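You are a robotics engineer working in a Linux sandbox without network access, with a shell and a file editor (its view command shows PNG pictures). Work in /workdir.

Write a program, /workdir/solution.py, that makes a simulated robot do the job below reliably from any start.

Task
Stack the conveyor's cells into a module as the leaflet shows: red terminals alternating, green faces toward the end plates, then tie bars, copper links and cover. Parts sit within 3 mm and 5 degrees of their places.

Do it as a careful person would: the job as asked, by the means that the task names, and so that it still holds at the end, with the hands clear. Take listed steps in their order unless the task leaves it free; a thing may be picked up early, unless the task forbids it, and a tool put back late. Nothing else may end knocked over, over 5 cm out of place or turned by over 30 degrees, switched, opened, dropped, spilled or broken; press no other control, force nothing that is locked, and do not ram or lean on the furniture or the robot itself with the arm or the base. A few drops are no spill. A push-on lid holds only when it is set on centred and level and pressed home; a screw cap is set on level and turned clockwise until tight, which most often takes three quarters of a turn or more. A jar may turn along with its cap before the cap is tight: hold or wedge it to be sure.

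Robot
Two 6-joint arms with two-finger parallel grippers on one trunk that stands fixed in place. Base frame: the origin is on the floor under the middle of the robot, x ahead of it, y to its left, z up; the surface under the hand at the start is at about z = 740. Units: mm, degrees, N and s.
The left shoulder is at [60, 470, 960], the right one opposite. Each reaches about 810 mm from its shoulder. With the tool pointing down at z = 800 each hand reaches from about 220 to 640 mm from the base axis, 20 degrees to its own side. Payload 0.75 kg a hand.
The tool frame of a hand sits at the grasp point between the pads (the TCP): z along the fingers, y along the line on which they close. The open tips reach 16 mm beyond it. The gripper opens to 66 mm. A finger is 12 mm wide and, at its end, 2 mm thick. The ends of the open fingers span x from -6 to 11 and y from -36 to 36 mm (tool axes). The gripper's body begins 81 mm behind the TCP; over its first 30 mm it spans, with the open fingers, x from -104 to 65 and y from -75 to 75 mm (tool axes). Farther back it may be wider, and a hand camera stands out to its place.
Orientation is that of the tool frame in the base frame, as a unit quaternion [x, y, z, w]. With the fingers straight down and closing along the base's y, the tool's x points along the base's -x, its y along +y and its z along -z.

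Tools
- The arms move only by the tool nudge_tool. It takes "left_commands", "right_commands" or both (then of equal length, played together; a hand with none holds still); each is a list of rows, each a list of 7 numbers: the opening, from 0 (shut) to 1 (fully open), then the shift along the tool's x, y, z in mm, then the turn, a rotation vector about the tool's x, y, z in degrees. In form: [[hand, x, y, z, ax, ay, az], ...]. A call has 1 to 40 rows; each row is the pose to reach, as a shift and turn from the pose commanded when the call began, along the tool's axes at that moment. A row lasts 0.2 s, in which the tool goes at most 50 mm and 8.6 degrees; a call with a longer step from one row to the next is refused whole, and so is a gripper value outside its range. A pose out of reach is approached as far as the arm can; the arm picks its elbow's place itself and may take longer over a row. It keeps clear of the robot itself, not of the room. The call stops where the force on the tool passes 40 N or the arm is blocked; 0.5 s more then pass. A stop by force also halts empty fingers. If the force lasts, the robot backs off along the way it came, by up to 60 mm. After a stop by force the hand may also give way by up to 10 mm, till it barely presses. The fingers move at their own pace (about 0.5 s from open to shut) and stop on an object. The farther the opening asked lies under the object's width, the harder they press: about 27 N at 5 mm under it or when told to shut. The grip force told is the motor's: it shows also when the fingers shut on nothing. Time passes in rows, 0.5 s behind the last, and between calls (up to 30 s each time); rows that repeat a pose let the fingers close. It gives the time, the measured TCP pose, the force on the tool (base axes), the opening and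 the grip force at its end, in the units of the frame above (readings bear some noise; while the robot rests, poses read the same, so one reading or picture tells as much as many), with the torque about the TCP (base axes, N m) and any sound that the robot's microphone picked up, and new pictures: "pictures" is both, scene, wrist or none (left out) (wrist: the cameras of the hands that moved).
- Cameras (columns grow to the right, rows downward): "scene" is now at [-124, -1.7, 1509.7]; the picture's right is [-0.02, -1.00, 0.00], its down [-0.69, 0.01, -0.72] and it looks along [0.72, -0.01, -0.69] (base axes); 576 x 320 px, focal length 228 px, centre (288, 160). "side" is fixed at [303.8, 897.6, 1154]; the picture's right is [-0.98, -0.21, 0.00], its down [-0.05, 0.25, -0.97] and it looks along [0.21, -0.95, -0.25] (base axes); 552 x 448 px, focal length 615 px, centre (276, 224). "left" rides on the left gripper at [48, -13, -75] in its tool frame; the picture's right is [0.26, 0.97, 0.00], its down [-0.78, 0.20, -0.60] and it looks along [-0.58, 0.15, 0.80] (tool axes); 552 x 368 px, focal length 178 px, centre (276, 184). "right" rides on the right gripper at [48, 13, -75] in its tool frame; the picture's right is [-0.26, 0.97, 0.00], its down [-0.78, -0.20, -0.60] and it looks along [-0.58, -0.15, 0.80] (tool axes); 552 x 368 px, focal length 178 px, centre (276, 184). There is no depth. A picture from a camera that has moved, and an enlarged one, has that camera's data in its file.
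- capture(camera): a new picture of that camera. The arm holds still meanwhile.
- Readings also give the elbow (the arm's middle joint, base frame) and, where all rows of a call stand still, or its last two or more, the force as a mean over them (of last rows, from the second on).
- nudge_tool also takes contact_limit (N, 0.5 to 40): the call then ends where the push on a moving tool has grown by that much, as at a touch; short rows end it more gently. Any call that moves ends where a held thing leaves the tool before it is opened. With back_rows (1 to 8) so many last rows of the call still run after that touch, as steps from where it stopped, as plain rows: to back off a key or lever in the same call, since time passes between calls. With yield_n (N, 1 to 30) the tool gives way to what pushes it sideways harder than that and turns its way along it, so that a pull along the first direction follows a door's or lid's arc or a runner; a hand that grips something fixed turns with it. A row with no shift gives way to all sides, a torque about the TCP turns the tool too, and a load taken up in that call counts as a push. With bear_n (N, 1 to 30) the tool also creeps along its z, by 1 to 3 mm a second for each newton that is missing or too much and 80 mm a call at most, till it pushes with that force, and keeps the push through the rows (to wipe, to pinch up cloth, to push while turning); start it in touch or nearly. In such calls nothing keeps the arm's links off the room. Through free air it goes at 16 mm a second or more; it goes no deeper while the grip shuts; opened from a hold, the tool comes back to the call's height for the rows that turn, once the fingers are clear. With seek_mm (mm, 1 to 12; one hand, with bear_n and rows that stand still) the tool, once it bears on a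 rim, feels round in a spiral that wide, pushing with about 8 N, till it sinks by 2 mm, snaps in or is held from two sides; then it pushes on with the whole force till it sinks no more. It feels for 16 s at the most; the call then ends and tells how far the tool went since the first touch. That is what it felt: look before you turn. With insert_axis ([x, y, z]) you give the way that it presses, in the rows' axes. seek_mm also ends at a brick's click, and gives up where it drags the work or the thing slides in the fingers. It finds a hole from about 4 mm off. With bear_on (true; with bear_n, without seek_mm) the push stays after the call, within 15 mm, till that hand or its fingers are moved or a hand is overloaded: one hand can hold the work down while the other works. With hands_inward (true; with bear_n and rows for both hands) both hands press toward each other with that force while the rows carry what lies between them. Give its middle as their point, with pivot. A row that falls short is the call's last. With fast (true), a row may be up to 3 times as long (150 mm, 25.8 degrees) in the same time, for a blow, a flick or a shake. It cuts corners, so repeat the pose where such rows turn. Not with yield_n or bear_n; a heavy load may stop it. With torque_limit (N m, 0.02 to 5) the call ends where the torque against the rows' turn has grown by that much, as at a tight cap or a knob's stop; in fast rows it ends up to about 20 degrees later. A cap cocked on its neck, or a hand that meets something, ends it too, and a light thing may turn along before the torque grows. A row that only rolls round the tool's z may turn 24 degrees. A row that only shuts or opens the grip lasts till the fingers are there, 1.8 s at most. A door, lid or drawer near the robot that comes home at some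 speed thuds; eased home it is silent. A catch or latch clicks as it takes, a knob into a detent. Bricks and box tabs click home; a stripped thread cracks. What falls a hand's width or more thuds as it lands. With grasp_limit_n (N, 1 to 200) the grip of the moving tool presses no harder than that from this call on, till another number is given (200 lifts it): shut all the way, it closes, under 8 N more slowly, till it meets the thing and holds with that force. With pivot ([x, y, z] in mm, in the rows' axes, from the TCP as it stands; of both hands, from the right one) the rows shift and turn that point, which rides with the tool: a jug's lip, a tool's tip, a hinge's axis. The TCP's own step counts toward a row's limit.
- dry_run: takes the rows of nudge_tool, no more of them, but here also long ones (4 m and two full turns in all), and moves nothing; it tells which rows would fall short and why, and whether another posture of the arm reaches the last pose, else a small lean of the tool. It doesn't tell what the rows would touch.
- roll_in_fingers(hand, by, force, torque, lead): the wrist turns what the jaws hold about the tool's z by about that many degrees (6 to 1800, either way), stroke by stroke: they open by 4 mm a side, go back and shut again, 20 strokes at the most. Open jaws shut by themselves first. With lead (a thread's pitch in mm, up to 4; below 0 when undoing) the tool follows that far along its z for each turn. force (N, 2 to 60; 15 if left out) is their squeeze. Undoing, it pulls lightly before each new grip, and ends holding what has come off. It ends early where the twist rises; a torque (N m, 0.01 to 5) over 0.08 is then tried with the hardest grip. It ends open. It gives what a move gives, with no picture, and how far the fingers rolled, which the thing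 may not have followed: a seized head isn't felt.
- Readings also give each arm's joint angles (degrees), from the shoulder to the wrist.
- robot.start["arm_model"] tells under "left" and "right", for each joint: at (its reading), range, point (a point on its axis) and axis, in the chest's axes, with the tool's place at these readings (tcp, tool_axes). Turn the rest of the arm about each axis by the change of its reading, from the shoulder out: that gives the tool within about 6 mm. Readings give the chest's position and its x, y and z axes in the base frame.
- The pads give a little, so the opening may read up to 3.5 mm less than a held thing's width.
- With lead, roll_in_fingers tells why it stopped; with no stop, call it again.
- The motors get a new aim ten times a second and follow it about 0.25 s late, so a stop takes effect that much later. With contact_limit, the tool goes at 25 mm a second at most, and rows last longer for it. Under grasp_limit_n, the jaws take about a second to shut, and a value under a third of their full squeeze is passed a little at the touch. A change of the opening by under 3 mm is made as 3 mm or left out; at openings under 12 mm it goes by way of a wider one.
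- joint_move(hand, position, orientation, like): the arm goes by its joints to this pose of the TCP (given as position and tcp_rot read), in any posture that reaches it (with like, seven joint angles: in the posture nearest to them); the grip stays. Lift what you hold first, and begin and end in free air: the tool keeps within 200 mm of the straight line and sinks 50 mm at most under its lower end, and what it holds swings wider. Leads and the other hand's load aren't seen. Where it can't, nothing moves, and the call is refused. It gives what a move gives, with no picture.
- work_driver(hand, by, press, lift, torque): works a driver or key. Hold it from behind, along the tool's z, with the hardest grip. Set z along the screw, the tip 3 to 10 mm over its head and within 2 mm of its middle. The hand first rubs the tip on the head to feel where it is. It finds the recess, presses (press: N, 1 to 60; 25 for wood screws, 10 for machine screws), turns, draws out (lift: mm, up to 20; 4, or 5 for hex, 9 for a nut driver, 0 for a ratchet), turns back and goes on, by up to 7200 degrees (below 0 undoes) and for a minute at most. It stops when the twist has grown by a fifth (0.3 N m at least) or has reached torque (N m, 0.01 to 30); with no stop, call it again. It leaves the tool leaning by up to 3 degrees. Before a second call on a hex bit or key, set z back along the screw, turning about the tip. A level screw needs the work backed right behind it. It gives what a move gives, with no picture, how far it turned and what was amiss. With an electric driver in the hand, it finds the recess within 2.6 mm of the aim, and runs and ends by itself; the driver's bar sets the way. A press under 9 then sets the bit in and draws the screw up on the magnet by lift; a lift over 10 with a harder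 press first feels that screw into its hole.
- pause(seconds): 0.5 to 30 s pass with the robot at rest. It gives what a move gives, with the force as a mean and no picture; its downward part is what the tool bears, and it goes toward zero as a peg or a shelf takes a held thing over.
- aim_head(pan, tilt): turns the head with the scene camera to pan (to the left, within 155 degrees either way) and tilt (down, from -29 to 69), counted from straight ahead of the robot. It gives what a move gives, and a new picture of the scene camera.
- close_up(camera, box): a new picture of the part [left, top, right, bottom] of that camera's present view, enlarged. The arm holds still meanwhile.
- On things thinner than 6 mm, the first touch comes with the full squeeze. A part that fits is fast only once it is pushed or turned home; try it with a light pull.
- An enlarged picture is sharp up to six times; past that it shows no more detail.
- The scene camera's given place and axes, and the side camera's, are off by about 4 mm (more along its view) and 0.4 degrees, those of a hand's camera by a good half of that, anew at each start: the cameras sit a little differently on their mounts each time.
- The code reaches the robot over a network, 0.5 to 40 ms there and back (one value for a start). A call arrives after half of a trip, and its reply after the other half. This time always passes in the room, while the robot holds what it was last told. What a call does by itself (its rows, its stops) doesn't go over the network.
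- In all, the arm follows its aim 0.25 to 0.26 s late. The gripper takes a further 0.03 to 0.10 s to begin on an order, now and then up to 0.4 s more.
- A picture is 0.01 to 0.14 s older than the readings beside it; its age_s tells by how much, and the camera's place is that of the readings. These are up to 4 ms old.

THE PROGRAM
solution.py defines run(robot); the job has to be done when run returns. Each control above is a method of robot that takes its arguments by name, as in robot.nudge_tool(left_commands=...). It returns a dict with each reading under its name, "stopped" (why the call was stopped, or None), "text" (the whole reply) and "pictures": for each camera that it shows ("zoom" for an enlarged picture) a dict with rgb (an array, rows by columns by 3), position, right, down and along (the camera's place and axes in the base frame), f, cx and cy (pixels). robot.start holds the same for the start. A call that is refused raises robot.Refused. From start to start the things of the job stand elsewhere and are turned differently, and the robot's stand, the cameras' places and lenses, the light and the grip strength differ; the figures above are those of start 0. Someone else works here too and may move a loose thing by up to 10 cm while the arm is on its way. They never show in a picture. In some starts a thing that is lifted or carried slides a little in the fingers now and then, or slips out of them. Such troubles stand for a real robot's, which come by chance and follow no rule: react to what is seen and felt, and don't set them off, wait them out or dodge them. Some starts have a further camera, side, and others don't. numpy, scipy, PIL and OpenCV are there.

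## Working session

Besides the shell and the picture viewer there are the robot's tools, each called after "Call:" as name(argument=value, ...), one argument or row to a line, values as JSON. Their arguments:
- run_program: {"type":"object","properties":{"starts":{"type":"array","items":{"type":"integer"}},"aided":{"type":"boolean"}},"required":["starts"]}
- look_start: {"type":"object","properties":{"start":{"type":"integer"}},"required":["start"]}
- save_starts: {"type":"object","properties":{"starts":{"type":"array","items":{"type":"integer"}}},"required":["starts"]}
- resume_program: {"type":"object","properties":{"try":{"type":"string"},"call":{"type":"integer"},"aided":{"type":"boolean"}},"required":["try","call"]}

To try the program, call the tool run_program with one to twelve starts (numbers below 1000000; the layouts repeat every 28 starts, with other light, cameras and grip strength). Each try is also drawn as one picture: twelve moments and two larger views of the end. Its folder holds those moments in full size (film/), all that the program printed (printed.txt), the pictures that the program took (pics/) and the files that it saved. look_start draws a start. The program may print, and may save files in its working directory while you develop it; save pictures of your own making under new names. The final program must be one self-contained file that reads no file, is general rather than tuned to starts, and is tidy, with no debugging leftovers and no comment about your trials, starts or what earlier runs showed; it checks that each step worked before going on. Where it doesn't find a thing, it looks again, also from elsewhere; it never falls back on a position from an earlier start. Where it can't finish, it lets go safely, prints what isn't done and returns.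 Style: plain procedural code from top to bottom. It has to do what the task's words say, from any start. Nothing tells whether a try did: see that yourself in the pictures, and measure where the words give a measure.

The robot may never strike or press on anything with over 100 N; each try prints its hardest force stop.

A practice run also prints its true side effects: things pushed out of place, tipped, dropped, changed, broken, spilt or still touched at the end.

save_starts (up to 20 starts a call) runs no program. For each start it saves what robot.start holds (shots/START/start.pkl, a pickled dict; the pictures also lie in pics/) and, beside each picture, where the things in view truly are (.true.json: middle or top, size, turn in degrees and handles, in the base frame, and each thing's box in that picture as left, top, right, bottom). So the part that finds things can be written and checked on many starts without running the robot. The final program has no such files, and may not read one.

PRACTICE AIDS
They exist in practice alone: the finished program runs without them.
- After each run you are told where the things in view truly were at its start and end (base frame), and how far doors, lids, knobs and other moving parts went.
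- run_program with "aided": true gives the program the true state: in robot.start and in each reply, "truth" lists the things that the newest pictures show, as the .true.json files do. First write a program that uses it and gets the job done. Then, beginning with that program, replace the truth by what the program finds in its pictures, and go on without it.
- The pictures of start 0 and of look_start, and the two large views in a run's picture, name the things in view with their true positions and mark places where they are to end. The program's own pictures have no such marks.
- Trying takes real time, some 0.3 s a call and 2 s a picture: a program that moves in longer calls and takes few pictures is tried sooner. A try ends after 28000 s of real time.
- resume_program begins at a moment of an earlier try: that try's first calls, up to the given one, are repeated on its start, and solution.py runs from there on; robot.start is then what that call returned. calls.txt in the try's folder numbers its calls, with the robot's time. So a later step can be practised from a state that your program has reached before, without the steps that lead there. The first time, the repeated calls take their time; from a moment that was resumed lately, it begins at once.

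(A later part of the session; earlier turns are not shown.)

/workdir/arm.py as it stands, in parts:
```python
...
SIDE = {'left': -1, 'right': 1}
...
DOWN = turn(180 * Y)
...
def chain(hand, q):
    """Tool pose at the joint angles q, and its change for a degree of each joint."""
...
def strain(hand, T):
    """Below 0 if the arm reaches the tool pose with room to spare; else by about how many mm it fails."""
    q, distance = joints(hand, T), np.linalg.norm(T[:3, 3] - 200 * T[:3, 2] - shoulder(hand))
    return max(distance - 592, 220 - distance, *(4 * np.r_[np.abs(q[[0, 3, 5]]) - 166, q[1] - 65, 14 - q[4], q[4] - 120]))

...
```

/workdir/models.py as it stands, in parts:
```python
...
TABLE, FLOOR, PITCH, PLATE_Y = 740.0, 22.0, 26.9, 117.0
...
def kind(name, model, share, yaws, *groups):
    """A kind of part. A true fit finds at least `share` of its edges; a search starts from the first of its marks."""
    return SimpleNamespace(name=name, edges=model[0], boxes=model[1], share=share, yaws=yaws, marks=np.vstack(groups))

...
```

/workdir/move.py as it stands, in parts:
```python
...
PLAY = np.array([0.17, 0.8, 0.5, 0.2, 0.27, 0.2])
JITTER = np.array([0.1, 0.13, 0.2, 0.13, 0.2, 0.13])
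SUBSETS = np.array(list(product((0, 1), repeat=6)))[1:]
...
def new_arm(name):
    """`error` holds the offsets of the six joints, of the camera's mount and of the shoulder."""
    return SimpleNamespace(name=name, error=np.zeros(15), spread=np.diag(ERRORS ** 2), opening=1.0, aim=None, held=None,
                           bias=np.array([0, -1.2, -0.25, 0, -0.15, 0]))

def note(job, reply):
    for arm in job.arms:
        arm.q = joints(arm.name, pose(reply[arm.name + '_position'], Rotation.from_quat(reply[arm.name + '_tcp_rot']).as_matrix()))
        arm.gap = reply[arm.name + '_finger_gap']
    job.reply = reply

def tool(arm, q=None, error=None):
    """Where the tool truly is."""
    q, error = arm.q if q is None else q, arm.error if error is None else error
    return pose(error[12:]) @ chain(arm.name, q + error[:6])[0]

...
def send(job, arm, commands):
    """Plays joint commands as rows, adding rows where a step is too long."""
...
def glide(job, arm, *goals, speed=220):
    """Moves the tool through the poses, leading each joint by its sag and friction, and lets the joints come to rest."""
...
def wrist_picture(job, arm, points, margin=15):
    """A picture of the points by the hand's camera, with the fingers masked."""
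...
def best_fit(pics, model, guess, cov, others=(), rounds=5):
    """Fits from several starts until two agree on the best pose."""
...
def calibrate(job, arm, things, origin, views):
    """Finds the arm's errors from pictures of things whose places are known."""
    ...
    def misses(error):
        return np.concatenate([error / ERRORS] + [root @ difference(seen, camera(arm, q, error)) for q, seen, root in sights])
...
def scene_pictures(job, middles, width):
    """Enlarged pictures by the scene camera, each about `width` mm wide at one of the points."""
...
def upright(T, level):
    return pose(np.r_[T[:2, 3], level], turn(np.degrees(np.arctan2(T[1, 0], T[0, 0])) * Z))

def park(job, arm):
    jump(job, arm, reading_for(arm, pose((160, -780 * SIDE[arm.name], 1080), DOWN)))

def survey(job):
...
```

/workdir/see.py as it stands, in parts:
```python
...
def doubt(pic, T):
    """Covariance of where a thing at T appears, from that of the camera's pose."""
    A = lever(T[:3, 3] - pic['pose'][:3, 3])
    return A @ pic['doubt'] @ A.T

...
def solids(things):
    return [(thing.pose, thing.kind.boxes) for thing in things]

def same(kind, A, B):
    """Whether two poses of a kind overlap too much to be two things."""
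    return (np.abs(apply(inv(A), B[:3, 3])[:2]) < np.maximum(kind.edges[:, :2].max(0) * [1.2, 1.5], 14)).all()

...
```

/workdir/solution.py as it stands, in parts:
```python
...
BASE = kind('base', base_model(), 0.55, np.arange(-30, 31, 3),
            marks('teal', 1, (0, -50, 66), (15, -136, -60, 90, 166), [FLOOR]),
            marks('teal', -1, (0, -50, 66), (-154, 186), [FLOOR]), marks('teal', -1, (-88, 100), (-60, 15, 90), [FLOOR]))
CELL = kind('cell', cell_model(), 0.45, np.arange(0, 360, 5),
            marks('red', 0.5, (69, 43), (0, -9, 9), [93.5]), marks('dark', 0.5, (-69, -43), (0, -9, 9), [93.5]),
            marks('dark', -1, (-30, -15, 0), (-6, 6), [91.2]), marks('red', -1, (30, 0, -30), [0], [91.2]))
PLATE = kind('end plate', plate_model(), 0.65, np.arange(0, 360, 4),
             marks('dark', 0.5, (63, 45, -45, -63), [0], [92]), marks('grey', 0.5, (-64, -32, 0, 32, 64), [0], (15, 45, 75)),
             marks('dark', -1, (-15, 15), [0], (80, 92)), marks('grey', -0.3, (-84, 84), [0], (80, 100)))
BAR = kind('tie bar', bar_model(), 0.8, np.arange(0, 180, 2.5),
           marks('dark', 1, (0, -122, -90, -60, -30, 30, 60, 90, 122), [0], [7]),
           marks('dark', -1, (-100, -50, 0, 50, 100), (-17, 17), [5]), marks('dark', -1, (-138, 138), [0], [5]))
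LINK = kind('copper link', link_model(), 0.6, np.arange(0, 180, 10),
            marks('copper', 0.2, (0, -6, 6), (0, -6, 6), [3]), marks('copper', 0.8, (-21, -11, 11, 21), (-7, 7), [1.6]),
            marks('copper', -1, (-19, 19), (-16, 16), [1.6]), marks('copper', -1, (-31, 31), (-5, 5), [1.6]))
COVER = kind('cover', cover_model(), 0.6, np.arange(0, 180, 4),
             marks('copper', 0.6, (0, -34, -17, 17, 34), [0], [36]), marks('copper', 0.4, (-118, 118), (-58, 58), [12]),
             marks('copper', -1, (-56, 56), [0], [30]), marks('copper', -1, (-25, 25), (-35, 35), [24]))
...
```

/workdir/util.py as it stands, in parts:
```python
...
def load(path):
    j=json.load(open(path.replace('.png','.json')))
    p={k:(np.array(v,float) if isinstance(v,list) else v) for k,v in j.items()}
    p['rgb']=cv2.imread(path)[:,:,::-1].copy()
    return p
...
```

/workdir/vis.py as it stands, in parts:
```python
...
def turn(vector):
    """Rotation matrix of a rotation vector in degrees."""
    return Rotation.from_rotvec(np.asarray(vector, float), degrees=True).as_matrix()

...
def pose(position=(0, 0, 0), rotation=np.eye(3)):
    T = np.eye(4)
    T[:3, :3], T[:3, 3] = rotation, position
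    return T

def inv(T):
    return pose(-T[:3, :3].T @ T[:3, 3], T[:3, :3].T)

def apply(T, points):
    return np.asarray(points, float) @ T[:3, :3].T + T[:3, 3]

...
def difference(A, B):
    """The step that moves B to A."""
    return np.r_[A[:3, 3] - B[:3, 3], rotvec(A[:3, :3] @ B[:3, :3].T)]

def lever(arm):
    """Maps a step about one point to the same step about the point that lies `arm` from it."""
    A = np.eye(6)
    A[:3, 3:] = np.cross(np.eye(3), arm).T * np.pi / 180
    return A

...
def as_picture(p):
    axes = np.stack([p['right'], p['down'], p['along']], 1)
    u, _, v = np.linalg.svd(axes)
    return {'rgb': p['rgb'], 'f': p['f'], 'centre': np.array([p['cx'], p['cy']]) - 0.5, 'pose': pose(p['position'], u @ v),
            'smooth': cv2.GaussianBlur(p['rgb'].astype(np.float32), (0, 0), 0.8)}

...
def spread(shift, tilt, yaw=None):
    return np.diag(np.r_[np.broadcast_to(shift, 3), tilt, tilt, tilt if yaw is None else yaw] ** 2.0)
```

```bash
cd /workdir && cat move.py exp_a.py dev.py util.py
```

```text
from arm import *
from see import *
PLAY = np.array([0.17, 0.8, 0.5, 0.2, 0.27, 0.2])
JITTER = np.array([0.1, 0.13, 0.2, 0.13, 0.2, 0.13])
SUBSETS = np.array(list(product((0, 1), repeat=6)))[1:]
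MOUNT = {'left': pose((47.7, -12.6, -74.7), turn((-31.14, -23.95, 72.45))), 'right': pose((47.7, 12.6, -74.8), turn((-25.68, -33.35, 100.83)))}
ERRORS = np.r_[1, 0.7, 0.7, 2.5, 2, 2.5, 2.5, 2.5, 2.5, 0.25, 0.25, 0.25, 6, 6, 5]

def new_arm(name):
    """`error` holds the offsets of the six joints, of the camera's mount and of the shoulder."""
    return SimpleNamespace(name=name, error=np.zeros(15), spread=np.diag(ERRORS ** 2), opening=1.0, aim=None, held=None,
                           bias=np.array([0, -1.2, -0.25, 0, -0.15, 0]))

def note(job, reply):
    for arm in job.arms:
        arm.q = joints(arm.name, pose(reply[arm.name + '_position'], Rotation.from_quat(reply[arm.name + '_tcp_rot']).as_matrix()))
        arm.gap = reply[arm.name + '_finger_gap']
    job.reply = reply

def tool(arm, q=None, error=None):
    """Where the tool truly is."""
    q, error = arm.q if q is None else q, arm.error if error is None else error
    return pose(error[12:]) @ chain(arm.name, q + error[:6])[0]

def reading_for(arm, T):
    return joints(arm.name, pose(-arm.error[12:]) @ T) - arm.error[:6]

def jump(job, arm, q):
    """Goes to the readings q by the joints; this also fixes the pose that the arm is told."""
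    T = chain(arm.name, q + arm.bias)[0]
    note(job, job.robot.joint_move(hand=arm.name, position=T[:3, 3].tolist(), orientation=Rotation.from_matrix(T[:3, :3]).as_quat().tolist(),
                                   like=np.insert(q, 2, 0).tolist()))
    arm.aim = T

def send(job, arm, commands):
    """Plays joint commands as rows, adding rows where a step is too long."""
    aims = [arm.aim]
    for q in commands:
        step = difference(chain(arm.name, q)[0], aims[-1])
        parts = int(max(np.linalg.norm(step[:3]) / 49, np.linalg.norm(step[3:]) / 8.4)) + 1
        aims += [moved(aims[-1], step * (k + 1) / parts) for k in range(parts)]
    for first in range(1, len(aims), 40):
        steps = [inv(arm.aim) @ T for T in aims[first:first + 40]]
        rows = [np.r_[arm.opening, step[:3, 3], rotvec(step[:3, :3])].tolist() for step in steps]
        note(job, job.robot.nudge_tool(**{arm.name + '_commands': rows}))
        arm.aim = arm.aim @ steps[-1]
        if job.reply['stopped']:
            print('STOP', job.reply['text'])
            return False
    return True

def straight(arm, q, T, speed):
    """Readings along the straight way from q to the pose T, one for each row."""
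    start, change = tool(arm, q), reading_for(arm, T) - q
    axis = np.cross(start[:3, 2], T[:3, 2])
    swing = unit(axis) * np.degrees(np.arcsin(min(np.linalg.norm(axis), 1)))
    twist = rotvec((turn(swing) @ start[:3, :3]).T @ T[:3, :3])[2]
    twist += 360 * round((SIDE[arm.name] * (change[5] - change[0]) - twist) / 360)
    length = max(np.linalg.norm(T[:3, 3] - start[:3, 3]) / (0.2 * speed), np.hypot(np.linalg.norm(swing), twist) / 7.5)
    count = int(length + min(length, 2)) + 1
    pace = np.minimum(np.minimum(np.arange(count), np.arange(count)[::-1]) + 1, 3)
    return [reading_for(arm, pose(start[:3, 3] + s * (T[:3, 3] - start[:3, 3]), turn(s * swing) @ start[:3, :3] @ turn(s * twist * Z)))
            for s in np.cumsum(pace) / pace.sum()]

def glide(job, arm, *goals, speed=220):
    """Moves the tool through the poses, leading each joint by its sag and friction, and lets the joints come to rest."""
    path, before = [arm.q], arm.q
    for T in goals:
        path += straight(arm, path[-1], T, speed)
    path, commands, way, anchor = np.array(path), [], np.zeros(6), arm.q
    for q in path[1:]:
        going = np.abs(q - anchor) > 0.12
        way, anchor = np.where(going, np.sign(q - anchor), way), np.where(going, q, anchor)
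        commands.append(q + arm.bias + way * PLAY)
    done = send(job, arm, commands + [commands[-1]] * 2 + [path[-1] + arm.bias])
    job.log.append(('glide', arm.name, before, path[-1], commands[-1], way, arm.q, arm.held is not None, arm.bias.copy()))
    if done:
        arm.bias += 0.5 * np.clip(path[-1] - arm.q, -1, 1) * (np.abs(path[-1] - before) > 0.6)
    return done

def camera(arm, q=None, error=None):
    error = arm.error if error is None else error
    return tool(arm, q, error) @ moved(MOUNT[arm.name], error[6:12])

def close_up(job, name, view, points, margin):
    """An enlarged picture of the part of a camera's view that holds the points."""
    uv = project(view, points)
    lo, hi = np.maximum(uv.min(0) - margin, 0), np.minimum(uv.max(0) + margin, 2 * view['centre'])
    if (hi - lo < 20).any():
        lo, hi = np.zeros(2), 2 * view['centre']
    return as_picture(job.robot.close_up(camera=name, box=np.r_[lo, hi].round().tolist())['pictures']['zoom'])

def wrist_picture(job, arm, points, margin=15):
    """A picture of the points by the hand's camera, with the fingers masked."""
    eye = camera(arm)
    pic = close_up(job, arm.name, {**arm.lens, 'pose': eye}, points, margin)
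    slope = np.array([difference(camera(arm, error=arm.error + 0.1 * e), eye) / 0.1 for e in np.eye(15)]).T
    pic.update(pose=eye, doubt=slope @ arm.spread @ slope.T + spread(0.7, 0.2), q=arm.q, gap=arm.gap)
    mask = np.zeros(pic['rgb'].shape[:2], np.uint8)
    for side in (-1, 1):
        uv = project(pic, apply(tool(arm), finger(side, arm.gap))).clip(-9000, 9000).astype(np.int32)
        for lower, upper in zip(uv, uv[1:]):
            cv2.fillConvexPoly(mask, cv2.convexHull(np.vstack([lower, upper])), 1)
    pic['mask'] = cv2.distanceTransform(1 - mask, cv2.DIST_L2, 3) < 0.025 * pic['f']
    job.pics.append((job.tag, arm.name, {k: v for k, v in pic.items() if k != 'smooth'}))
    return pic

def group(things, origin):
    """Several things as one model about `origin`, and the solids that they make."""
    edges = np.vstack([placed(thing.kind.edges, inv(origin) @ thing.pose) for thing in things])
    return SimpleNamespace(edges=edges, boxes=np.vstack([np.sort(apply(inv(origin) @ thing.pose, thing.kind.boxes), 1) for thing in things]))

def best_fit(pics, model, guess, cov, others=(), rounds=5):
    """Fits from several starts until two agree on the best pose."""
    results, draws = [], np.random.default_rng(1).normal(size=(rounds, 6)) @ np.linalg.cholesky(cov).T
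    for k in range(rounds):
        results.append(fit(pics, model, moved(guess, 0.8 * draws[k] * (k > 0)), cov, others))
        results.sort(key=lambda result: -result[1])
        if k and results[1][1] > max(0.5, results[0][1] - 0.02):
            break
    return results[0]

def calibrate(job, arm, things, origin, views):
    """Finds the arm's errors from pictures of things whose places are known."""
    model, sights = group(things, origin), []
    corners = apply(origin, model.edges[::10, :3])
    middle = np.r_[corners[:, :2].mean(0), np.median(corners[:, 2])]
    out = unit((middle - shoulder(arm.name)) * [1, 1, 0])

    def misses(error):
        return np.concatenate([error / ERRORS] + [root @ difference(seen, camera(arm, q, error)) for q, seen, root in sights])
    for yaw, lean, roll, height in views:
        R = turn(lean * np.cross(out, Z) + roll * out) @ turn((yaw + np.degrees(np.arctan2(out[1], out[0]))) * Z) @ DOWN
        ray = R @ (-0.3, 0, 1)
        T = pose(middle + ray * (max(middle[2] + height, TABLE + 260) - middle[2]) / ray[2] - R @ MOUNT[arm.name][:3, 3], R)
        T[2, 3] = max(T[2, 3], TABLE + 195)
        for _ in range(25):
            T[:3, 3] -= 8 * out * (strain(arm.name, T) > -5)
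        if strain(arm.name, T) > 0:
            continue
        glide(job, arm, T)
        pic = wrist_picture(job, arm, corners, 30)
        fitted, share, information = best_fit([pic], model, origin, doubt(pic, origin), solids([thing for thing in job.things if thing not in things]))
        print(arm.name, round(share, 2), difference(fitted, origin).round(1))
        if share > 0.5:
            A = lever(origin[:3, 3] - pic['pose'][:3, 3])
            cov = np.linalg.inv(A.T @ information @ A + 1e-4 * np.eye(6)) + spread(0.3, 0.1)
            sights.append((arm.q, origin @ inv(fitted) @ pic['pose'], np.linalg.cholesky(np.linalg.inv(cov)).T))
            result = least_squares(misses, arm.error, loss='soft_l1', f_scale=2)
            arm.error, arm.spread = result.x, np.linalg.inv(result.jac.T @ result.jac)
    print(arm.error.round(2), np.sqrt(np.diag(arm.spread)).round(2), misses(arm.error)[15:].std())
    return len(sights)

def scene_pictures(job, middles, width):
    """Enlarged pictures by the scene camera, each about `width` mm wide at one of the points."""
    pics = []
    for middle in middles:
        pic = close_up(job, 'scene', job.scene, middle + np.outer((-0.5, 0.5), job.scene['pose'][:3, 0]) * width + np.outer((-0.2, 0.2), job.scene['pose'][:3, 1]) * width, 0)
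        pic.update(pose=job.scene['pose'], doubt=job.scene['doubt'])
        job.pics.append((job.tag, 'scene', {k: v for k, v in pic.items() if k != 'smooth'}))
        pics.append(pic)
    return pics

def upright(T, level):
    return pose(np.r_[T[:2, 3], level], turn(np.degrees(np.arctan2(T[1, 0], T[0, 0])) * Z))

def park(job, arm):
    jump(job, arm, reading_for(arm, pose((160, -780 * SIDE[arm.name], 1080), DOWN)))

def survey(job):
    for arm in job.arms:
        note(job, job.robot.nudge_tool(**{arm.name + '_commands': [[1, 0, 0, -rise, 0, 0, 0] for rise in (20, 45, 60)]}))
        park(job, arm)
    job.scene = {**as_picture(job.robot.aim_head(pan=-14, tilt=48)['pictures']['scene']), 'doubt': spread(5, 0.4)}
    base = detect([job.scene], BASE, TABLE, ((150, -800), (900, 600)), 1)[0]
    pics = scene_pictures(job, [base.pose[:3, 3] + (0, 15, 20)], 450)
    T = best_fit(pics, BASE, base.pose, doubt(pics[0], base.pose))[0]
    base.pose = upright(T, TABLE)
    job.scene.update(pose=base.pose @ inv(T) @ job.scene['pose'], doubt=spread(1, 0.08))
    pics = scene_pictures(job, apply(base.pose, [(0, 390, 100), (50, 0, 20), (30, -400, 0)]), 850)
    job.base, job.things, middle = base, [base], base.pose[:2, 3]
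    for kind, level, count in ((CELL, TABLE + 50, 8), (PLATE, TABLE, 2), (COVER, TABLE, 1), (BAR, TABLE, 2), (LINK, TABLE, 7)):
        found = detect(pics, kind, level, (middle - (260, 700), middle + (380, 700)), count, job.things)
        print(kind.name, len(found), min(t.score for t in found), min(t.share for t in found))
        job.things += found
import pickle
def run(robot):
    job=SimpleNamespace(robot=robot,log=[],tag='',pics=[],arms=[new_arm(h) for h in SIDE],things=[])
    try: run2(robot,job)
    finally: pickle.dump((job.log,job.pics,[(t.kind.name,t.pose) for t in job.things],[a.error for a in job.arms]),open('log.pkl','wb'))
def run2(robot,job):
    note(job,robot.start); L,R=job.arms
    for arm in job.arms: arm.lens={k:v for k,v in as_picture(robot.start['pictures'][arm.name]).items() if k in('f','centre')}
    survey(job)
    cells=[t for t in job.things if t.kind is CELL]; level=np.mean([c.pose[2,3] for c in cells])
    for c in cells: c.pose=upright(c.pose,level)
    views=[(0,0,0,220),(60,25,0,200),(120,10,20,200),(60,0,-20,180),(0,35,0,260),(-60,10,20,200),(-120,20,-20,200),(-60,0,0,260)]
    job.tag='cal'
    calibrate(job,R,[job.base],job.base.pose,views+[(y+20,l+5,-r,h-30) for y,l,r,h in views[::-1]])
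    for o in (1,.4,0):
        R.opening=o; job.tag='finger'; glide(job,R,pose((330,-300,960),DOWN)); wrist_picture(job,R,apply(tool(R),[finger(s,R.gap)[:2] for s in(-1,1)]).reshape(-1,3))
    park(job,R); job.tag='cal'
    glide(job,L,pose(np.r_[cells[0].pose[:2,3]*[.8,1],1080],DOWN))
    calibrate(job,L,cells,pose(np.mean([c.pose[:3,3] for c in cells],0)),views)
from vis import *
from util import load, save, mont
import pickle, glob
from scipy.optimize import least_squares
np.set_printoptions(suppress=True,linewidth=200,precision=2)
def overlay(pic,model,T,others=(),sc=1,im=None,vis=visible_edges):
    idx,uv,n,J=vis(pic,model.edges,T,[(T,model.boxes),*others])
    if im is None: im=cv2.resize(pic['rgb'],None,fx=sc,fy=sc,interpolation=cv2.INTER_CUBIC)
    if len(idx)==0: return im
    h,pl=peaks(edge_strength(pic,uv,n,model.edges[idx,15:18],5))
    ok=((h>0)&(abs(pl)<1.2)).any(1)
    for p,o in zip(uv,ok):
        cv2.circle(im,tuple(((p+0.5)*sc*16-8).astype(int)),18,(255,255,0) if o else (255,0,255),-1,cv2.LINE_AA,4)
    return im
def refine(build,par,views,fixed=(),iters=4,psig=3.0,widths=(3,2,1.3,1.0)):
    """views: list of [pics,T,guess,cov]; refines the model dimensions and the poses together"""
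    par=dict(par); free=[k for k in par if k not in fixed]; p0=dict(par)
    for it in range(iters):
        width=widths[min(it,len(widths)-1)]
        e,b=build(**par); D=[]
        for k in free:
            q=dict(par); q[k]+=1e-3; e2=build(**q)[0]
            if e2.shape!=e.shape: q[k]-=2e-3; D.append((e[:,:3]-build(**q)[0][:,:3])/1e-3)
            else: D.append((e2[:,:3]-e[:,:3])/1e-3)
        D=np.array(D); n=len(free); N=n+6*len(views); H=np.zeros((N,N)); g=np.zeros(N); rs=[]
        H[:n,:n]+=np.eye(n)/psig**2; g[:n]+=np.array([p0[k]-par[k] for k in free])/psig**2
        for i,v in enumerate(views):
            pics,T,guess,cov=v; sl=slice(n+6*i,n+6*i+6); pr=np.linalg.inv(cov); H[sl,sl]+=pr; g[sl]+=pr@difference(guess,T)
            for pic in pics:
                idx,uv,nr,J=visible_edges(pic,e,T,[(T,b)])
                if not len(idx): continue
                h,pl=peaks(edge_strength(pic,uv,nr,e[idx,15:18],12)); m=h**2*np.exp(-.5*(pl/width)**2); j=m.argmax(1); r=np.arange(len(j))
                w=m[r,j]*e[idx,18]*2; A=np.zeros((len(j),N)); A[:,sl]=J; A[:,:n]=np.einsum('nc,knc->nk',J[:,:3]@T[:3,:3],D[:,idx])
                H+=(A.T*w)@A; g+=(A.T*w)@pl[r,j]; rs.append(pl[r,j][w>0.1])
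        x=np.linalg.solve(H,g)
        for k,d in zip(free,x): par[k]+=d
        for i,v in enumerate(views): v[1]=moved(v[1],x[n+6*i:][:6])
    sd=np.sqrt(np.diag(np.linalg.inv(H)))[:n]
    print(' '.join('%s=%.2f(%.2f)'%(k,par[k],s) for k,s in zip(free,sd)),'rms %.2f'%np.sqrt(np.mean(np.concatenate(rs)**2)))
    return par
def camcov(pic,T,s=5,a=2.5):
    A=lever(T[:3,3]-pic['pose'][:3,3]); return A@spread(s,a)@A.T
def darkmask(pic):
    g=pic['smooth'].max(2)<62
    g=cv2.morphologyEx(g.astype(np.uint8),cv2.MORPH_OPEN,np.ones((9,9)))
    n,l=cv2.connectedComponents(g); keep=set(l[-1])-{0}
    return cv2.dilate(np.isin(l,list(keep)).astype(np.uint8),np.ones((7,7)))>0
def groups(L,tag):
    G=[]
    for l in L:
        if l[0]!=tag: continue
        p=as_picture(l[3])
        if p['f']<179: G.append([p])
        else: G[-1].append(p)
    return G
import json, cv2, numpy as np, glob
def load(path):
    j=json.load(open(path.replace('.png','.json')))
    p={k:(np.array(v,float) if isinstance(v,list) else v) for k,v in j.items()}
    p['rgb']=cv2.imread(path)[:,:,::-1].copy()
    return p
def proj(p,X):
    d=np.asarray(X,float)-p['position']; z=d@p['along']
    return np.stack([p['cx']+p['f']*(d@p['right'])/z,p['cy']+p['f']*(d@p['down'])/z],-1)
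def ortho(ps,z,xr,yr,s):
    xs=np.arange(xr[1],xr[0],-1/s); ys=np.arange(yr[1],yr[0],-1/s)
    G=np.stack(list(np.meshgrid(xs,ys,indexing='ij'))+[np.full((len(xs),len(ys)),float(z))],-1)
    out=np.zeros(G.shape,np.uint8)
    for p in ps:
        uv=(proj(p,G)-0.5).astype(np.float32); h,w=p['rgb'].shape[:2]
        m=(uv[...,0]>=0)&(uv[...,0]<=w-1)&(uv[...,1]>=0)&(uv[...,1]<=h-1)
        out[m]=cv2.remap(p['rgb'],uv[...,0],uv[...,1],cv2.INTER_LINEAR)[m]
    return out
def save(path,rgb): cv2.imwrite(path,np.ascontiguousarray(rgb[:,:,::-1]))
def mont(ims,cols,labels=None,sc=1):
    ims=[cv2.resize(i,None,fx=sc,fy=sc,interpolation=cv2.INTER_AREA if sc<1 else cv2.INTER_CUBIC) if sc!=1 else i.copy() for i in ims]
    h=max(i.shape[0] for i in ims); w=max(i.shape[1] for i in ims)
    M=np.zeros(((len(ims)+cols-1)//cols*h,cols*w,3),np.uint8)
    for k,i in enumerate(ims):
        i=np.ascontiguousarray(i)
        if labels: cv2.putText(i,str(labels[k]),(3,14),0,0.5,(255,255,0),1)
        M[k//cols*h:k//cols*h+i.shape[0],k%cols*w:k%cols*w+i.shape[1]]=i
    return M
```

View /workdir/start0/pics/000_scene.png

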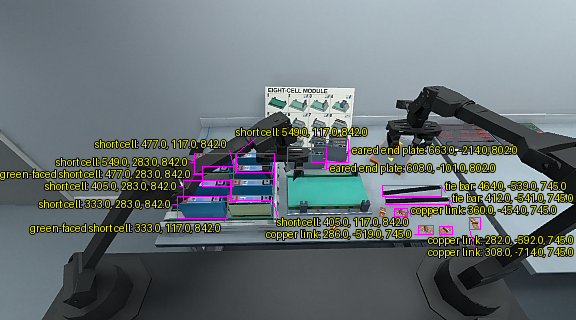

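View /workdir/start0/pics/000_side.png

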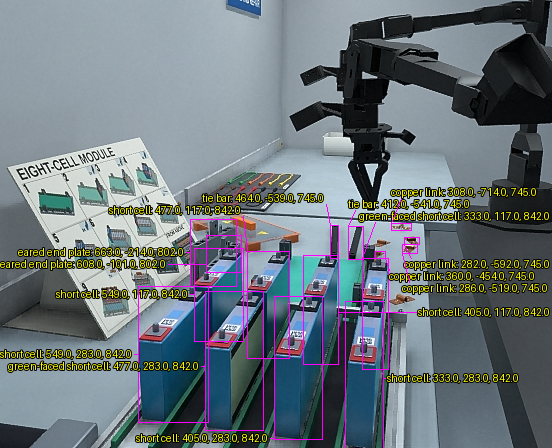

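```bash
cd /workdir && cat g_base.py; ls runs/016_start0; cat runs/016_start0/printed.txt | head -40; cat plot.py
```

```text
from dev import *
TEAL=(-1,1,0.6); GREEN=(-1,0.3,-0.7); DARK=(-1,-1,-1); RED=(1,-0.6,-0.2)
def build(sx,y0,y1,h0,fx,f0,f1,h1,rin,rout,hr,py,pw,sw,cin,cout,bout,hp,pitch,mz0,mz1,mw):
    B=[((-sx,y0,0),(sx,y1,h0)),((-fx,f0,h0),(fx,f1,h1))]
    E=[box(*B[0],ANY,8,1,0.3,True),box(*B[1],TEAL,5,0,1,True)]
    for s in(-1,1):
        sp=lambda a,b:(min(s*a,s*b),max(s*a,s*b))
        for ya,yb in((-py+pw,py-pw),(py+pw,f1)):
            x=sp(rin,rout); B.append(((x[0],ya,h0),(x[1],yb,hr))); E.append(box(*B[-1],GREEN,5,1,1,True))
        for y in(-py,py):
            for x,ya,yb in((sp(cin,cout),y-pw,y-sw),(sp(cin,cout),y+sw,y+pw),(sp(cout,bout),y-pw,y+pw)):
                B.append(((x[0],ya,h0),(x[1],yb,hp))); E.append(box(*B[-1],DARK,3,1.5))
    for i in range(8):
        y=(i-3.5)*pitch
        E.append(patch([(-rout,y-mw,mz0),(-rout,y+mw,mz0),(-rout,y+mw,mz1),(-rout,y-mw,mz1)],-X,RED if i%2==0 else (0.3,-1,-0.1),3))
    return np.vstack(E),np.array(B)
par={'sx': 100.7, 'y0': -149.8, 'y1': 178.7, 'h0': 12.9, 'fx': 73.8, 'f0': -145.3, 'f1': 174.2, 'h1': 22.5, 'rin': 75.0, 'rout': 81.8, 'hr': 35.6, 'py': 117.2, 'pw': 13.1, 'sw': 4.1, 'cin': 75.7, 'cout': 88.0, 'bout': 95.4, 'hp': 62.7, 'pitch': 26.9, 'mz0': 16.9, 'mz1': 31.2, 'mw': 8.4}
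if __name__=='__main__':
    L=pickle.load(open('runs/008_start0/log.pkl','rb'))
    T0=pose((458.8,-187.5,740)); views=[]
    import time
    for g in groups(L,'base'):
        for p in g: p['mask']=darkmask(p)
        c=camcov(g[0],T0); t=time.time()
        T,sh,_=fit(g[:1],build(**par),T0,c); T,sh2,_=fit(g,build(**par),T,c/100)
        print(sh,sh2,difference(T,T0),time.time()-t); views.append([g,T,T0,c])
    for f in ['runs/003_start0/pics/007_zoom.png','runs/005_start0/pics/006_zoom.png']:
        g=[as_picture(load(f))]; c=camcov(g[0],T0,3,.3); T,sh,_=fit(g,build(**par),T0,c); print(sh,difference(T,T0)); views.append([g,T,T0,c])
    par=refine(build,par,views,iters=8)
    save('tmp/m.png',mont([overlay(v[0][-1],build(**par),v[1]) for v in views[1:10]],3))
calls.txt
film
film.png
log.pkl
pics
printed.txt
solution.py
cell 8 0.8243710895379384 0.555191939046736
end plate 2 0.8499999999999999 0.8742824687401874
cover 1 1.0 0.8879759655453633
tie bar 2 1.0 0.9716613116284708
copper link 7 0.9313556253910066 0.965564822844995
right 0.78 [ -5.  -13.    1.3  -2.9  -0.2  -0.1]
right 0.73 [0.6 2.9 1.  0.1 0.2 0. ]
right 0.73 [-1.9 -1.8 -0.4 -0.1  0.2  0. ]
right 0.82 [-0.9  1.4 -0.8 -0.   0.1  0.1]
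right 0.73 [ 0.2 -0.4  0.7 -0.1  0.2 -0.1]
right 0.77 [ 0.9 -0.3  0.1 -0.1 -0.1 -0. ]
right 0.73 [-0.  -0.4 -0.9  0.1  0.2 -0.2]
right 0.75 [-0.1  0.3  0.2 -0.  -0.1  0. ]
right 0.73 [ 0.8 -0.  -0.6  0.1 -0.   0. ]
right 0.71 [ 0.  -0.8  0.3 -0.  -0.1  0. ]
right 0.79 [-0.6  0.2 -0.4  0.1  0.2 -0.1]
right 0.72 [-0.3  0.   0.3 -0.1  0.1  0.1]
right 0.83 [-0.2  0.2 -0.2  0.1 -0.1  0.1]
right 0.73 [-0.4 -0.3  0.8 -0.2 -0.1 -0.1]
right 0.7 [-0.4  0.   0.1  0.  -0.   0.1]
[-0.84 -0.32  0.4   2.49 -1.74 -1.58  1.86  0.55 -1.06 -0.12 -0.02 -0.02
  3.8  -0.63 -3.29] [0.1  0.09 0.12 0.04 0.09 0.27 0.23 0.33 0.5  0.05 0.05 0.25 0.62 0.7
 0.83] 0.6525783593860336
Traceback (most recent call last):
  File "solution.py", line 653, in run
    try: run2(robot,job)
         ~~~~^^^^^^^^^^^
  File "solution.py", line 668, in run2
    calibrate(job,L,cells,pose(np.mean([c.pose[:3,3] for c in cells],0)),views)
    ~~~~~~~~~^^^^^^^^^^^^^^^^^^^^^^^^^^^^^^^^^^^^^^^^^^^^^^^^^^^^^^^^^^^^^^^^^^
  File "solution.py", line 606, in calibrate
    fitted, share, information = best_fit([pic], model, origin, doubt(pic, origin), solids([thing for thing in job.things if thing not in things]))
                                                                                                                             ^^^^^^^^^^^^^^^^^^^
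ValueError: The truth value of an array with more than one element is ambiguous. Use a.any() or a.all()
import numpy as np, cv2
COL=[(200,0,0),(0,140,0),(0,0,220),(200,120,0),(150,0,150),(0,150,150),(80,80,80)]
def plot(series,title='',size=(370,260),dots=True,lines=True):
    w,h=size; im=np.full((h,w,3),255,np.uint8)
    xs=np.concatenate([np.asarray(s[0],float) for s in series]); ys=np.concatenate([np.asarray(s[1],float) for s in series])
    x0,x1,y0,y1=xs.min(),xs.max()+1e-9,ys.min(),ys.max()+1e-9
    f=lambda x,y:np.c_[40+(np.asarray(x)-x0)/(x1-x0)*(w-50),h-20-(np.asarray(y)-y0)/(y1-y0)*(h-40)].astype(np.int32)
    for v in np.linspace(y0,y1,5):
        p=f([x0,x1],[v,v]); cv2.line(im,tuple(p[0]),tuple(p[1]),(225,225,225)); cv2.putText(im,'%.3g'%v,(0,p[0,1]+4),0,.35,(0,0,0))
    for v in np.linspace(x0,x1,5):
        p=f([v,v],[y0,y1]); cv2.line(im,tuple(p[0]),tuple(p[1]),(225,225,225)); cv2.putText(im,'%.3g'%v,(p[0,0]-14,h-5),0,.35,(0,0,0))
    for k,s in enumerate(series):
        p=f(s[0],s[1])
        if lines: cv2.polylines(im,[p],False,COL[k%7],1,cv2.LINE_AA)
        if dots:
            for a in p: cv2.circle(im,tuple(a),2,COL[k%7],-1)
    cv2.putText(im,title,(45,13),0,.45,(0,0,0)); return im
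```

```bash
cd /workdir && cat > build.py <<'EOF'
"""build.py [-final] [-resume runs/NNN_startS label] files...  -> solution.py"""
import sys,re,pickle,base64,zlib
args=sys.argv[1:]; final='-final' in args; args=[a for a in args if a!='-final']; state=''
if '-resume' in args:
    i=args.index('-resume'); run,label=args[i+1:i+3]; del args[i:i+3]
    marks=pickle.load(open(run+'/marks.pkl','rb')); calls,blob=marks[label]
    state='RESUME=(%d,%r)\n'%(calls,base64.b64encode(zlib.compress(blob))); print('resume at call',calls)
out=[]
for f in args:
    lines=[l for l in open(f) if not re.match(r'from (vis|arm|models|body|see|move|plan|task|hand|job) import',l)]
    out.append(''.join(l for l in lines if not(final and '#dbg' in l)))
if not final: out.append((state or 'RESUME=None\n')+open('harness.py').read())
open('solution.py','w').write('\n'.join(out))
EOF
cat > harness.py <<'EOF'
import sys, pickle, traceback, base64, zlib, io, time
np.set_printoptions(suppress=True, linewidth=200, precision=2)
KINDS = {k.name: k for k in (BASE, CELL, PLATE, BAR, LINK, COVER)}
LOG, PICS, MARKS, JOBS = [], [], {}, []
class Counted:
    def __init__(s, robot, calls): s.r, s.calls, s.Refused, s.start, s.time = robot, calls, robot.Refused, robot.start, 0
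    def __getattr__(s, name):
        def call(**kw):
            s.calls += 1
            reply = getattr(s.r, name)(**kw)
            s.time = reply.get('time_s', s.time)
            return reply
        return call
class Pk(pickle.Pickler):
    def persistent_id(s, o):
        if isinstance(o, Counted): return 'robot'
        if isinstance(o, SimpleNamespace) and KINDS.get(getattr(o, 'name', None)) is o: return o.name
        if isinstance(o, np.ndarray) and o.ndim == 3 and o.size > 50000: return 'none'
class Unpk(pickle.Unpickler):
    def persistent_load(s, i): return ROBOT if i == 'robot' else KINDS.get(i)
def mark(job, label):
    b = io.BytesIO(); Pk(b).dump(job)
    while label in MARKS: label += "'"
    MARKS[label] = (ROBOT.calls, b.getvalue()); JOBS[:] = [job]
    print('== %s call %d t %.0f' % (label, ROBOT.calls, ROBOT.time))
def keep(tag, pic, **more):
    PICS.append(dict(tag=tag, call=ROBOT.calls, **{k: v for k, v in pic.items() if k not in ('smooth', 'maps', 'rgb', 'mask')}, **more,
                     png=cv2.imencode('.jpg', pic['rgb'], [1, 95])[1], maskpng=cv2.imencode('.png', pic['mask'].astype(np.uint8))[1] if 'mask' in pic else None))
real_run = run
def run(robot):
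    global ROBOT
    ROBOT = Counted(robot, RESUME[0] if RESUME else 0)
    out, sys.stdout = sys.stdout, open('out.txt', 'w', buffering=1)
    try:
        if RESUME: go_on(Unpk(io.BytesIO(zlib.decompress(base64.b64decode(RESUME[1])))).load())
        else: real_run(ROBOT)
    except Exception:
        traceback.print_exc(file=sys.stdout); out.write('EXC ' + traceback.format_exc().splitlines()[-1][:150] + '\n')
    finally:
        if JOBS: mark(JOBS[0], 'end')
        sys.stdout.close(); sys.stdout = out
        pickle.dump(MARKS, open('marks.pkl', 'wb')); pickle.dump((LOG, PICS), open('log.pkl', 'wb'))
EOF
python3 - <<'EOF'
import pickle,numpy as np
np.set_printoptions(suppress=True,linewidth=200,precision=2)
from arm import *
L=[]
for s in (0,12,13,26):
    log,pics,things,err=pickle.load(open('runs/016_start%d/log.pkl'%s,'rb'))
    print([round(p[2]['gap'],1) for p in pics if p[0]=='finger'])
    for l in log:
        _,h,before,goal,cmd,way,q,held,bias=l
        L.append((s,h,goal,cmd-q-way*np.array([0.17, 0.8, 0.5, 0.2, 0.27, 0.2]),way,abs(goal-before),goal-q))
E=np.array([l[3] for l in L]); W=np.array([l[4] for l in L]); M=np.array([l[5] for l in L])
print(np.array([l[6] for l in L]).std(0))
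for j in range(6):
    ok=M[:,j]>1
    Q=np.array([l[2] for l in L]); r=np.radians(Q)
    A=np.c_[np.ones(len(L)),W[:,j],np.sin(r[:,1]+.2),np.sin(r[:,1]+r[:,2])]
    x=np.linalg.lstsq(A[ok],E[ok,j],rcond=None)[0]; print(j,x,E[ok,j].std().round(2),(E[ok,j]-A[ok]@x).std().round(2))
EOF
```

```text
[66.0, 26.0, 0.0]
[66.0, 26.0, 0.0]
[66.0, 26.0, 0.0]
[66.0, 26.0, 0.0]
[0.16 0.5  0.54 0.21 0.32 0.28]
0 [ 0.09 -0.04 -0.02 -0.08] 0.15 0.14
1 [ 2.26 -0.06 -0.65 -2.92] 0.42 0.29
2 [-5.55  0.01 -0.21  5.34] 0.52 0.48
3 [ 0.89  0.11  0.23 -1.03] 0.2 0.17
4 [ 2.37 -0.05  0.26 -2.56] 0.31 0.29
5 [-0.48 -0.06 -0.22  0.62] 0.23 0.21
```

```bash
cd /workdir && python3 - <<'EOF'
import re
s=open('move.py').read()
s=s.replace("print('STOP', job.reply['text'])","print('STOP', job.reply['text'])  #dbg")
s=s.replace("job.log.append(('glide', arm.name, before, path[-1], commands[-1], way, arm.q, arm.held is not None, arm.bias.copy()))","LOG.append(('glide', arm.name, before, path[-1], commands[-1], way, arm.q, arm.held and arm.held.kind.name, arm.bias.copy(), job.reply[arm.name + '_force']))  #dbg")
s=s.replace("    job.pics.append((job.tag, arm.name, {k: v for k, v in pic.items() if k != 'smooth'}))\n","    keep(arm.name, pic, error=arm.error, held=arm.held and (arm.held.kind.name, arm.grip), things=[(t.kind.name, t.pose) for t in job.things])  #dbg\n")
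s=s.replace("        job.pics.append((job.tag, 'scene', {k: v for k, v in pic.items() if k != 'smooth'}))\n","        keep('scene', pic, things=[(t.kind.name, t.pose) for t in job.things])  #dbg\n")
s=s.replace("solids([thing for thing in job.things if thing not in things])","solids(apart_from(job.things, *things))")
s=s.replace("print(arm.name, round(share, 2), difference(fitted, origin).round(1))","print(arm.name, round(share, 2), difference(fitted, origin).round(1))  #dbg")
s=s.replace("misses(arm.error)[15:].std())\n","misses(arm.error)[15:].std())  #dbg\n")
s=s.replace("min(t.share for t in found))\n","min(t.share for t in found))  #dbg\n")
s=s.replace("def camera(arm,",'''def hunt(job, arm, T, point, tolerance, tries=12):
    """Brings the tool to T in small steps of few joints, till the miss at `point` is within tolerance along each axis."""
    stuck = np.zeros(6)
    for attempt in range(tries + 1):
        A = lever(point - T[:3, 3]) / np.array(tolerance)[:, None]
        miss, J = A @ difference(T, tool(arm)), A @ chain(arm.name, arm.q + arm.error[:6])[1]
        if miss @ miss < 1 + 0.15 * attempt or attempt == tries:
            print('hunt', attempt, miss * tolerance)  #dbg
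            return miss @ miss < 1 + 0.15 * attempt
        steps = np.linalg.pinv(J[None] * SUBSETS[:, None]) @ miss
        best = (((steps @ J.T - miss) ** 2).sum(1) + SUBSETS @ ((J * JITTER) ** 2).sum(0)).argmin()
        before, step = arm.q, steps[best] * SUBSETS[best]
        command = before + step + arm.bias + np.sign(step) * (PLAY + stuck * JITTER)
        if not send(job, arm, [command, command, before + step + arm.bias]):
            return False
        LOG.append(('hunt', arm.name, before, before + step, command, np.sign(step), arm.q, arm.held and arm.held.kind.name, arm.bias.copy(), job.reply[arm.name + '_force']))  #dbg
        stuck = np.where(step != 0, (stuck + 0.5) * (np.abs(arm.q - before) < 0.3 * np.abs(step)), stuck)
        arm.bias += 0.25 * np.clip(before + step - arm.q, -0.6, 0.6)

def set_gap(job, arm, gap):
    arm.opening = gap / 66
    note(job, job.robot.nudge_tool(**{arm.name + '_commands': [[arm.opening, 0, 0, 0, 0, 0, 0]]}))

def camera(arm,''')
open('move.py','w').write(s)
s=open('see.py').read()
s=s.replace("def same(kind",'''def apart_from(things, *left_out):
    return [thing for thing in things if not any(thing is other for other in left_out)]

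def same(kind''')
open('see.py','w').write(s)
EOF
cat > exp_b.py <<'EOF'
def run(robot):
    job=SimpleNamespace(robot=robot,arms=[new_arm(h) for h in SIDE],things=[])
    mark(job,'start')
    note(job,robot.start); L,R=job.arms
    for arm in job.arms: arm.lens={k:v for k,v in as_picture(robot.start['pictures'][arm.name]).items() if k in('f','centre')}
    survey(job)
    cells=[t for t in job.things if t.kind is CELL]; level=np.mean([c.pose[2,3] for c in cells])
    for c in cells: c.pose=upright(c.pose,level)
    views=[(0,0,0,220),(60,25,0,200),(120,10,20,200),(60,0,-20,180),(0,35,0,260),(-60,10,20,200),(-120,20,-20,200),(-60,0,0,260)]
    calibrate(job,R,[job.base],job.base.pose,views)
    park(job,R)
    glide(job,L,pose(np.r_[cells[0].pose[:2,3]*[.8,1],1080],DOWN))
    calibrate(job,L,cells,pose(np.mean([c.pose[:3,3] for c in cells],0)),views)
    park(job,L)
    mark(job,'cal')
    go_on(job)
def lifted(T,h): return pose((0,0,h))@T
def outline(kind): return kind.edges[::5,:3]
def go_on(job):
    L,R=job.arms
    cells=sorted([t for t in job.things if t.kind is CELL],key=lambda c:c.pose[0,3]+c.pose[1,3])
    c=cells[0]; print(c.pose)
    best=None
    for flip in (0,180):
        for lean in range(-45,46,5):
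            Rg=turn(lean*Y)@turn(flip*Z)@DOWN; G=pose((0,0,91.2-15)-Rg@(0,0,16),Rg)
            if strain(R.name,c.pose@G)<-5 and strain(R.name,lifted(c.pose@G,60))<0 and (c.pose@G)[1,0]>0 and(best is None or abs(lean)<best[0]): best=(abs(lean),G,flip,lean)
    G=best[1]; print(best[2:])
    glide(job,R,pose((350,-400,1050),(c.pose@G)[:3,:3]),lifted(c.pose@G,130),lifted(c.pose@G,60))
    pic=wrist_picture(job,R,apply(c.pose,outline(CELL)),25)
    T,share,info=best_fit([pic],CELL,c.pose,doubt(pic,c.pose)+spread((3,3,2),.3,2),solids(apart_from(job.things,c)))
    print('seen',share,difference(T,c.pose),np.sqrt(np.diag(np.linalg.inv(info))))
    c.pose=upright(T,T[2,3]); set_gap(job,R,44)
    glide(job,R,c.pose@G,speed=100); print('at',difference(tool(R),c.pose@G))
    hunt(job,R,c.pose@G,(c.pose@G)[:3,3],(1.5,1.5,1.5,1,1,1))
    set_gap(job,R,0); print(job.reply['text'])
    R.held=c; R.grip=inv(tool(R))@c.pose
    mark(job,'grip')
    def inhand():
        c.pose=tool(R)@R.grip
        pic=wrist_picture(job,R,apply(c.pose,outline(CELL)),25)
        T,share,info=best_fit([pic],CELL,c.pose,spread(3,3))
        print('inhand',round(share,2),difference(inv(tool(R))@T,R.grip),np.sqrt(np.diag(np.linalg.inv(info))),R.gap,job.reply['right_force'])
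    inhand()
    glide(job,R,lifted(tool(R),20),speed=60); inhand()
    glide(job,R,lifted(tool(R),130)); inhand()
    goal=job.base.pose@pose((0,0,FLOOR),turn(180*Z))@inv(R.grip)
    glide(job,R,lifted(goal,150),lifted(goal,30)); inhand()
    print(job.robot.pause(seconds=3)['text']); inhand()
    for k in range(3):
        for h in (60,20):
            g=pose((0,(k-1)*60,0))@lifted(goal,h)
            glide(job,R,g,speed=100); print('at',difference(tool(R),g))
            hunt(job,R,g,apply(g@R.grip,(0,0,0)),(.5,.5,2,1,1,.5))
        pic=wrist_picture(job,R,apply(job.base.pose,outline(BASE)),10); c.pose=tool(R)@R.grip
        T,share,info=best_fit([pic],BASE,job.base.pose,doubt(pic,job.base.pose)+spread(2,.5),solids([c]))
        print('base',round(share,2),difference(T,job.base.pose),np.sqrt(np.diag(np.linalg.inv(info))))
        inhand(); scene_pictures(job,[c.pose[:3,3]+(0,0,50)],300)
    mark(job,'hover')
EOF
python3 build.py vis.py models.py arm.py see.py move.py exp_b.py
```

```text
(no output)
```

Call:
run_program(
  starts=[0,3],
)

```text
start 0: the program ran to its end; ended at 146 s after 92 calls; force stops 1, the hardest at 40 N; side effects: pm cell is still touched; picture: runs/017_start0/film.png
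truly, at the start (base frame, mm): green-faced short cell middle [333.0, 117.0, 842.0], turned -180.0 degrees; short cell middle [405.0, 117.0, 842.0], turned -180.0 degrees; short cell middle [477.0, 117.0, 842.0], turned -180.0 degrees; short cell middle [549.0, 117.0, 842.0], turned -180.0 degrees; short cell middle [333.0, 283.0, 842.0], turned -180.0 degrees; short cell middle [405.0, 283.0, 842.0], turned -180.0 degrees; short cell middle [549.0, 283.0, 842.0], turned -180.0 degrees; green-faced short cell middle [477.0, 283.0, 842.0], turned -180.0 degrees; eared end plate middle [663.0, -214.0, 802.0], turned -12.0 degrees; tie bar middle [412.0, -541.0, 745.0], turned -89.0 degrees; eared end plate middle [608.0, -101.0, 802.0], turned 0.0 degrees; tie bar middle [464.0, -539.0, 745.0], turned -84.0 degrees; copper link middle [282.0, -592.0, 745.0], turned 112.0 degrees; copper link middle [360.0, -454.0, 745.0], turned -114.0 degrees; copper link middle [286.0, -519.0, 745.0], turned 72.0 degrees; copper link middle [308.0, -714.0, 745.0], turned -10.0 degrees
truly, at the end (base frame, mm): green-faced short cell middle [335.0, -76.0, 822.0], turned 151.0 degrees; short cell middle [405.0, 117.0, 842.0], turned -180.0 degrees; short cell middle [477.0, 117.0, 842.0], turned -180.0 degrees; short cell middle [549.0, 117.0, 842.0], turned -180.0 degrees; short cell middle [333.0, 283.0, 842.0], turned -180.0 degrees; short cell middle [405.0, 283.0, 842.0], turned -180.0 degrees; short cell middle [549.0, 283.0, 842.0], turned -180.0 degrees; green-faced short cell middle [477.0, 283.0, 842.0], turned -180.0 degrees; eared end plate middle [663.0, -214.0, 802.0], turned -12.0 degrees; tie bar middle [412.0, -541.0, 745.0], turned -89.0 degrees; eared end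 plate middle [608.0, -101.0, 802.0], turned 0.0 degrees; tie bar middle [464.0, -539.0, 745.0], turned -84.0 degrees; copper link middle [282.0, -592.0, 745.0], turned 112.0 degrees; copper link middle [360.0, -454.0, 745.0], turned -114.0 degrees; copper link middle [286.0, -519.0, 745.0], turned 72.0 degrees; copper link middle [308.0, -714.0, 745.0], turned -10.0 degrees
EXC  [ 0. -0.  0.]].

start 3: the program ran to its end; ended at 137 s after 91 calls; force stops 4, the hardest at 40 N; side effects: pm link on the floor; pm cell is still touched; picture: runs/017_start3/film.png
truly, at the start (base frame, mm): green-faced short cell middle [333.0, 67.0, 842.0], turned -180.0 degrees; short cell middle [405.0, 67.0, 842.0], turned -180.0 degrees; short cell middle [477.0, 67.0, 842.0], turned -180.0 degrees; short cell middle [549.0, 67.0, 842.0], turned -180.0 degrees; short cell middle [333.0, 233.0, 842.0], turned -180.0 degrees; short cell middle [405.0, 233.0, 842.0], turned -180.0 degrees; short cell middle [549.0, 233.0, 842.0], turned -180.0 degrees; green-faced short cell middle [477.0, 233.0, 842.0], turned -180.0 degrees; eared end plate middle [610.0, -333.0, 802.0], turned 2.0 degrees; tie bar middle [400.0, -555.0, 745.0], turned -90.0 degrees; eared end plate middle [672.0, -174.0, 802.0], turned 12.0 degrees; tie bar middle [458.0, -549.0, 745.0], turned -87.0 degrees; copper link middle [290.0, -400.0, 745.0], turned -9.0 degrees; copper link middle [372.0, -741.0, 745.0], turned 119.0 degrees; copper link middle [347.0, -540.0, 745.0], turned 73.0 degrees; copper link middle [294.0, -700.0, 745.0], turned -56.0 degrees
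truly, at the end (base frame, mm): green-faced short cell middle [281.0, -135.0, 846.0], turned 131.0 degrees; short cell middle [448.0, 71.0, 827.0], turned -180.0 degrees; short cell middle [525.0, 67.0, 811.0], turned 179.0 degrees; short cell middle [635.0, 83.0, 774.0], turned 0.0 degrees; short cell middle [333.0, 233.0, 842.0], turned -180.0 degrees; short cell middle [405.0, 233.0, 842.0], turned -180.0 degrees; short cell middle [549.0, 233.0, 842.0], turned -180.0 degrees; green-faced short cell middle [477.0, 233.0, 842.0], turned -180.0 degrees; eared end plate middle [610.0, -333.0, 802.0], turned 2.0 degrees; tie bar middle [400.0, -555.0, 745.0], turned -90.0 degrees; eared end plate middle [672.0, -174.0, 802.0], turned 12.0 degrees; tie bar middle [458.0, -549.0, 745.0], turned -87.0 degrees; copper link middle [290.0, -400.0, 745.0], turned -9.0 degrees; copper link middle [372.0, -741.0, 745.0], turned 119.0 degrees; copper link middle [347.0, -540.0, 745.0], turned 73.0 degrees; copper link middle [294.0, -700.0, 745.0], turned -56.0 degrees
EXC Refused: row 1 steps farther than a row can; nothing moved
```

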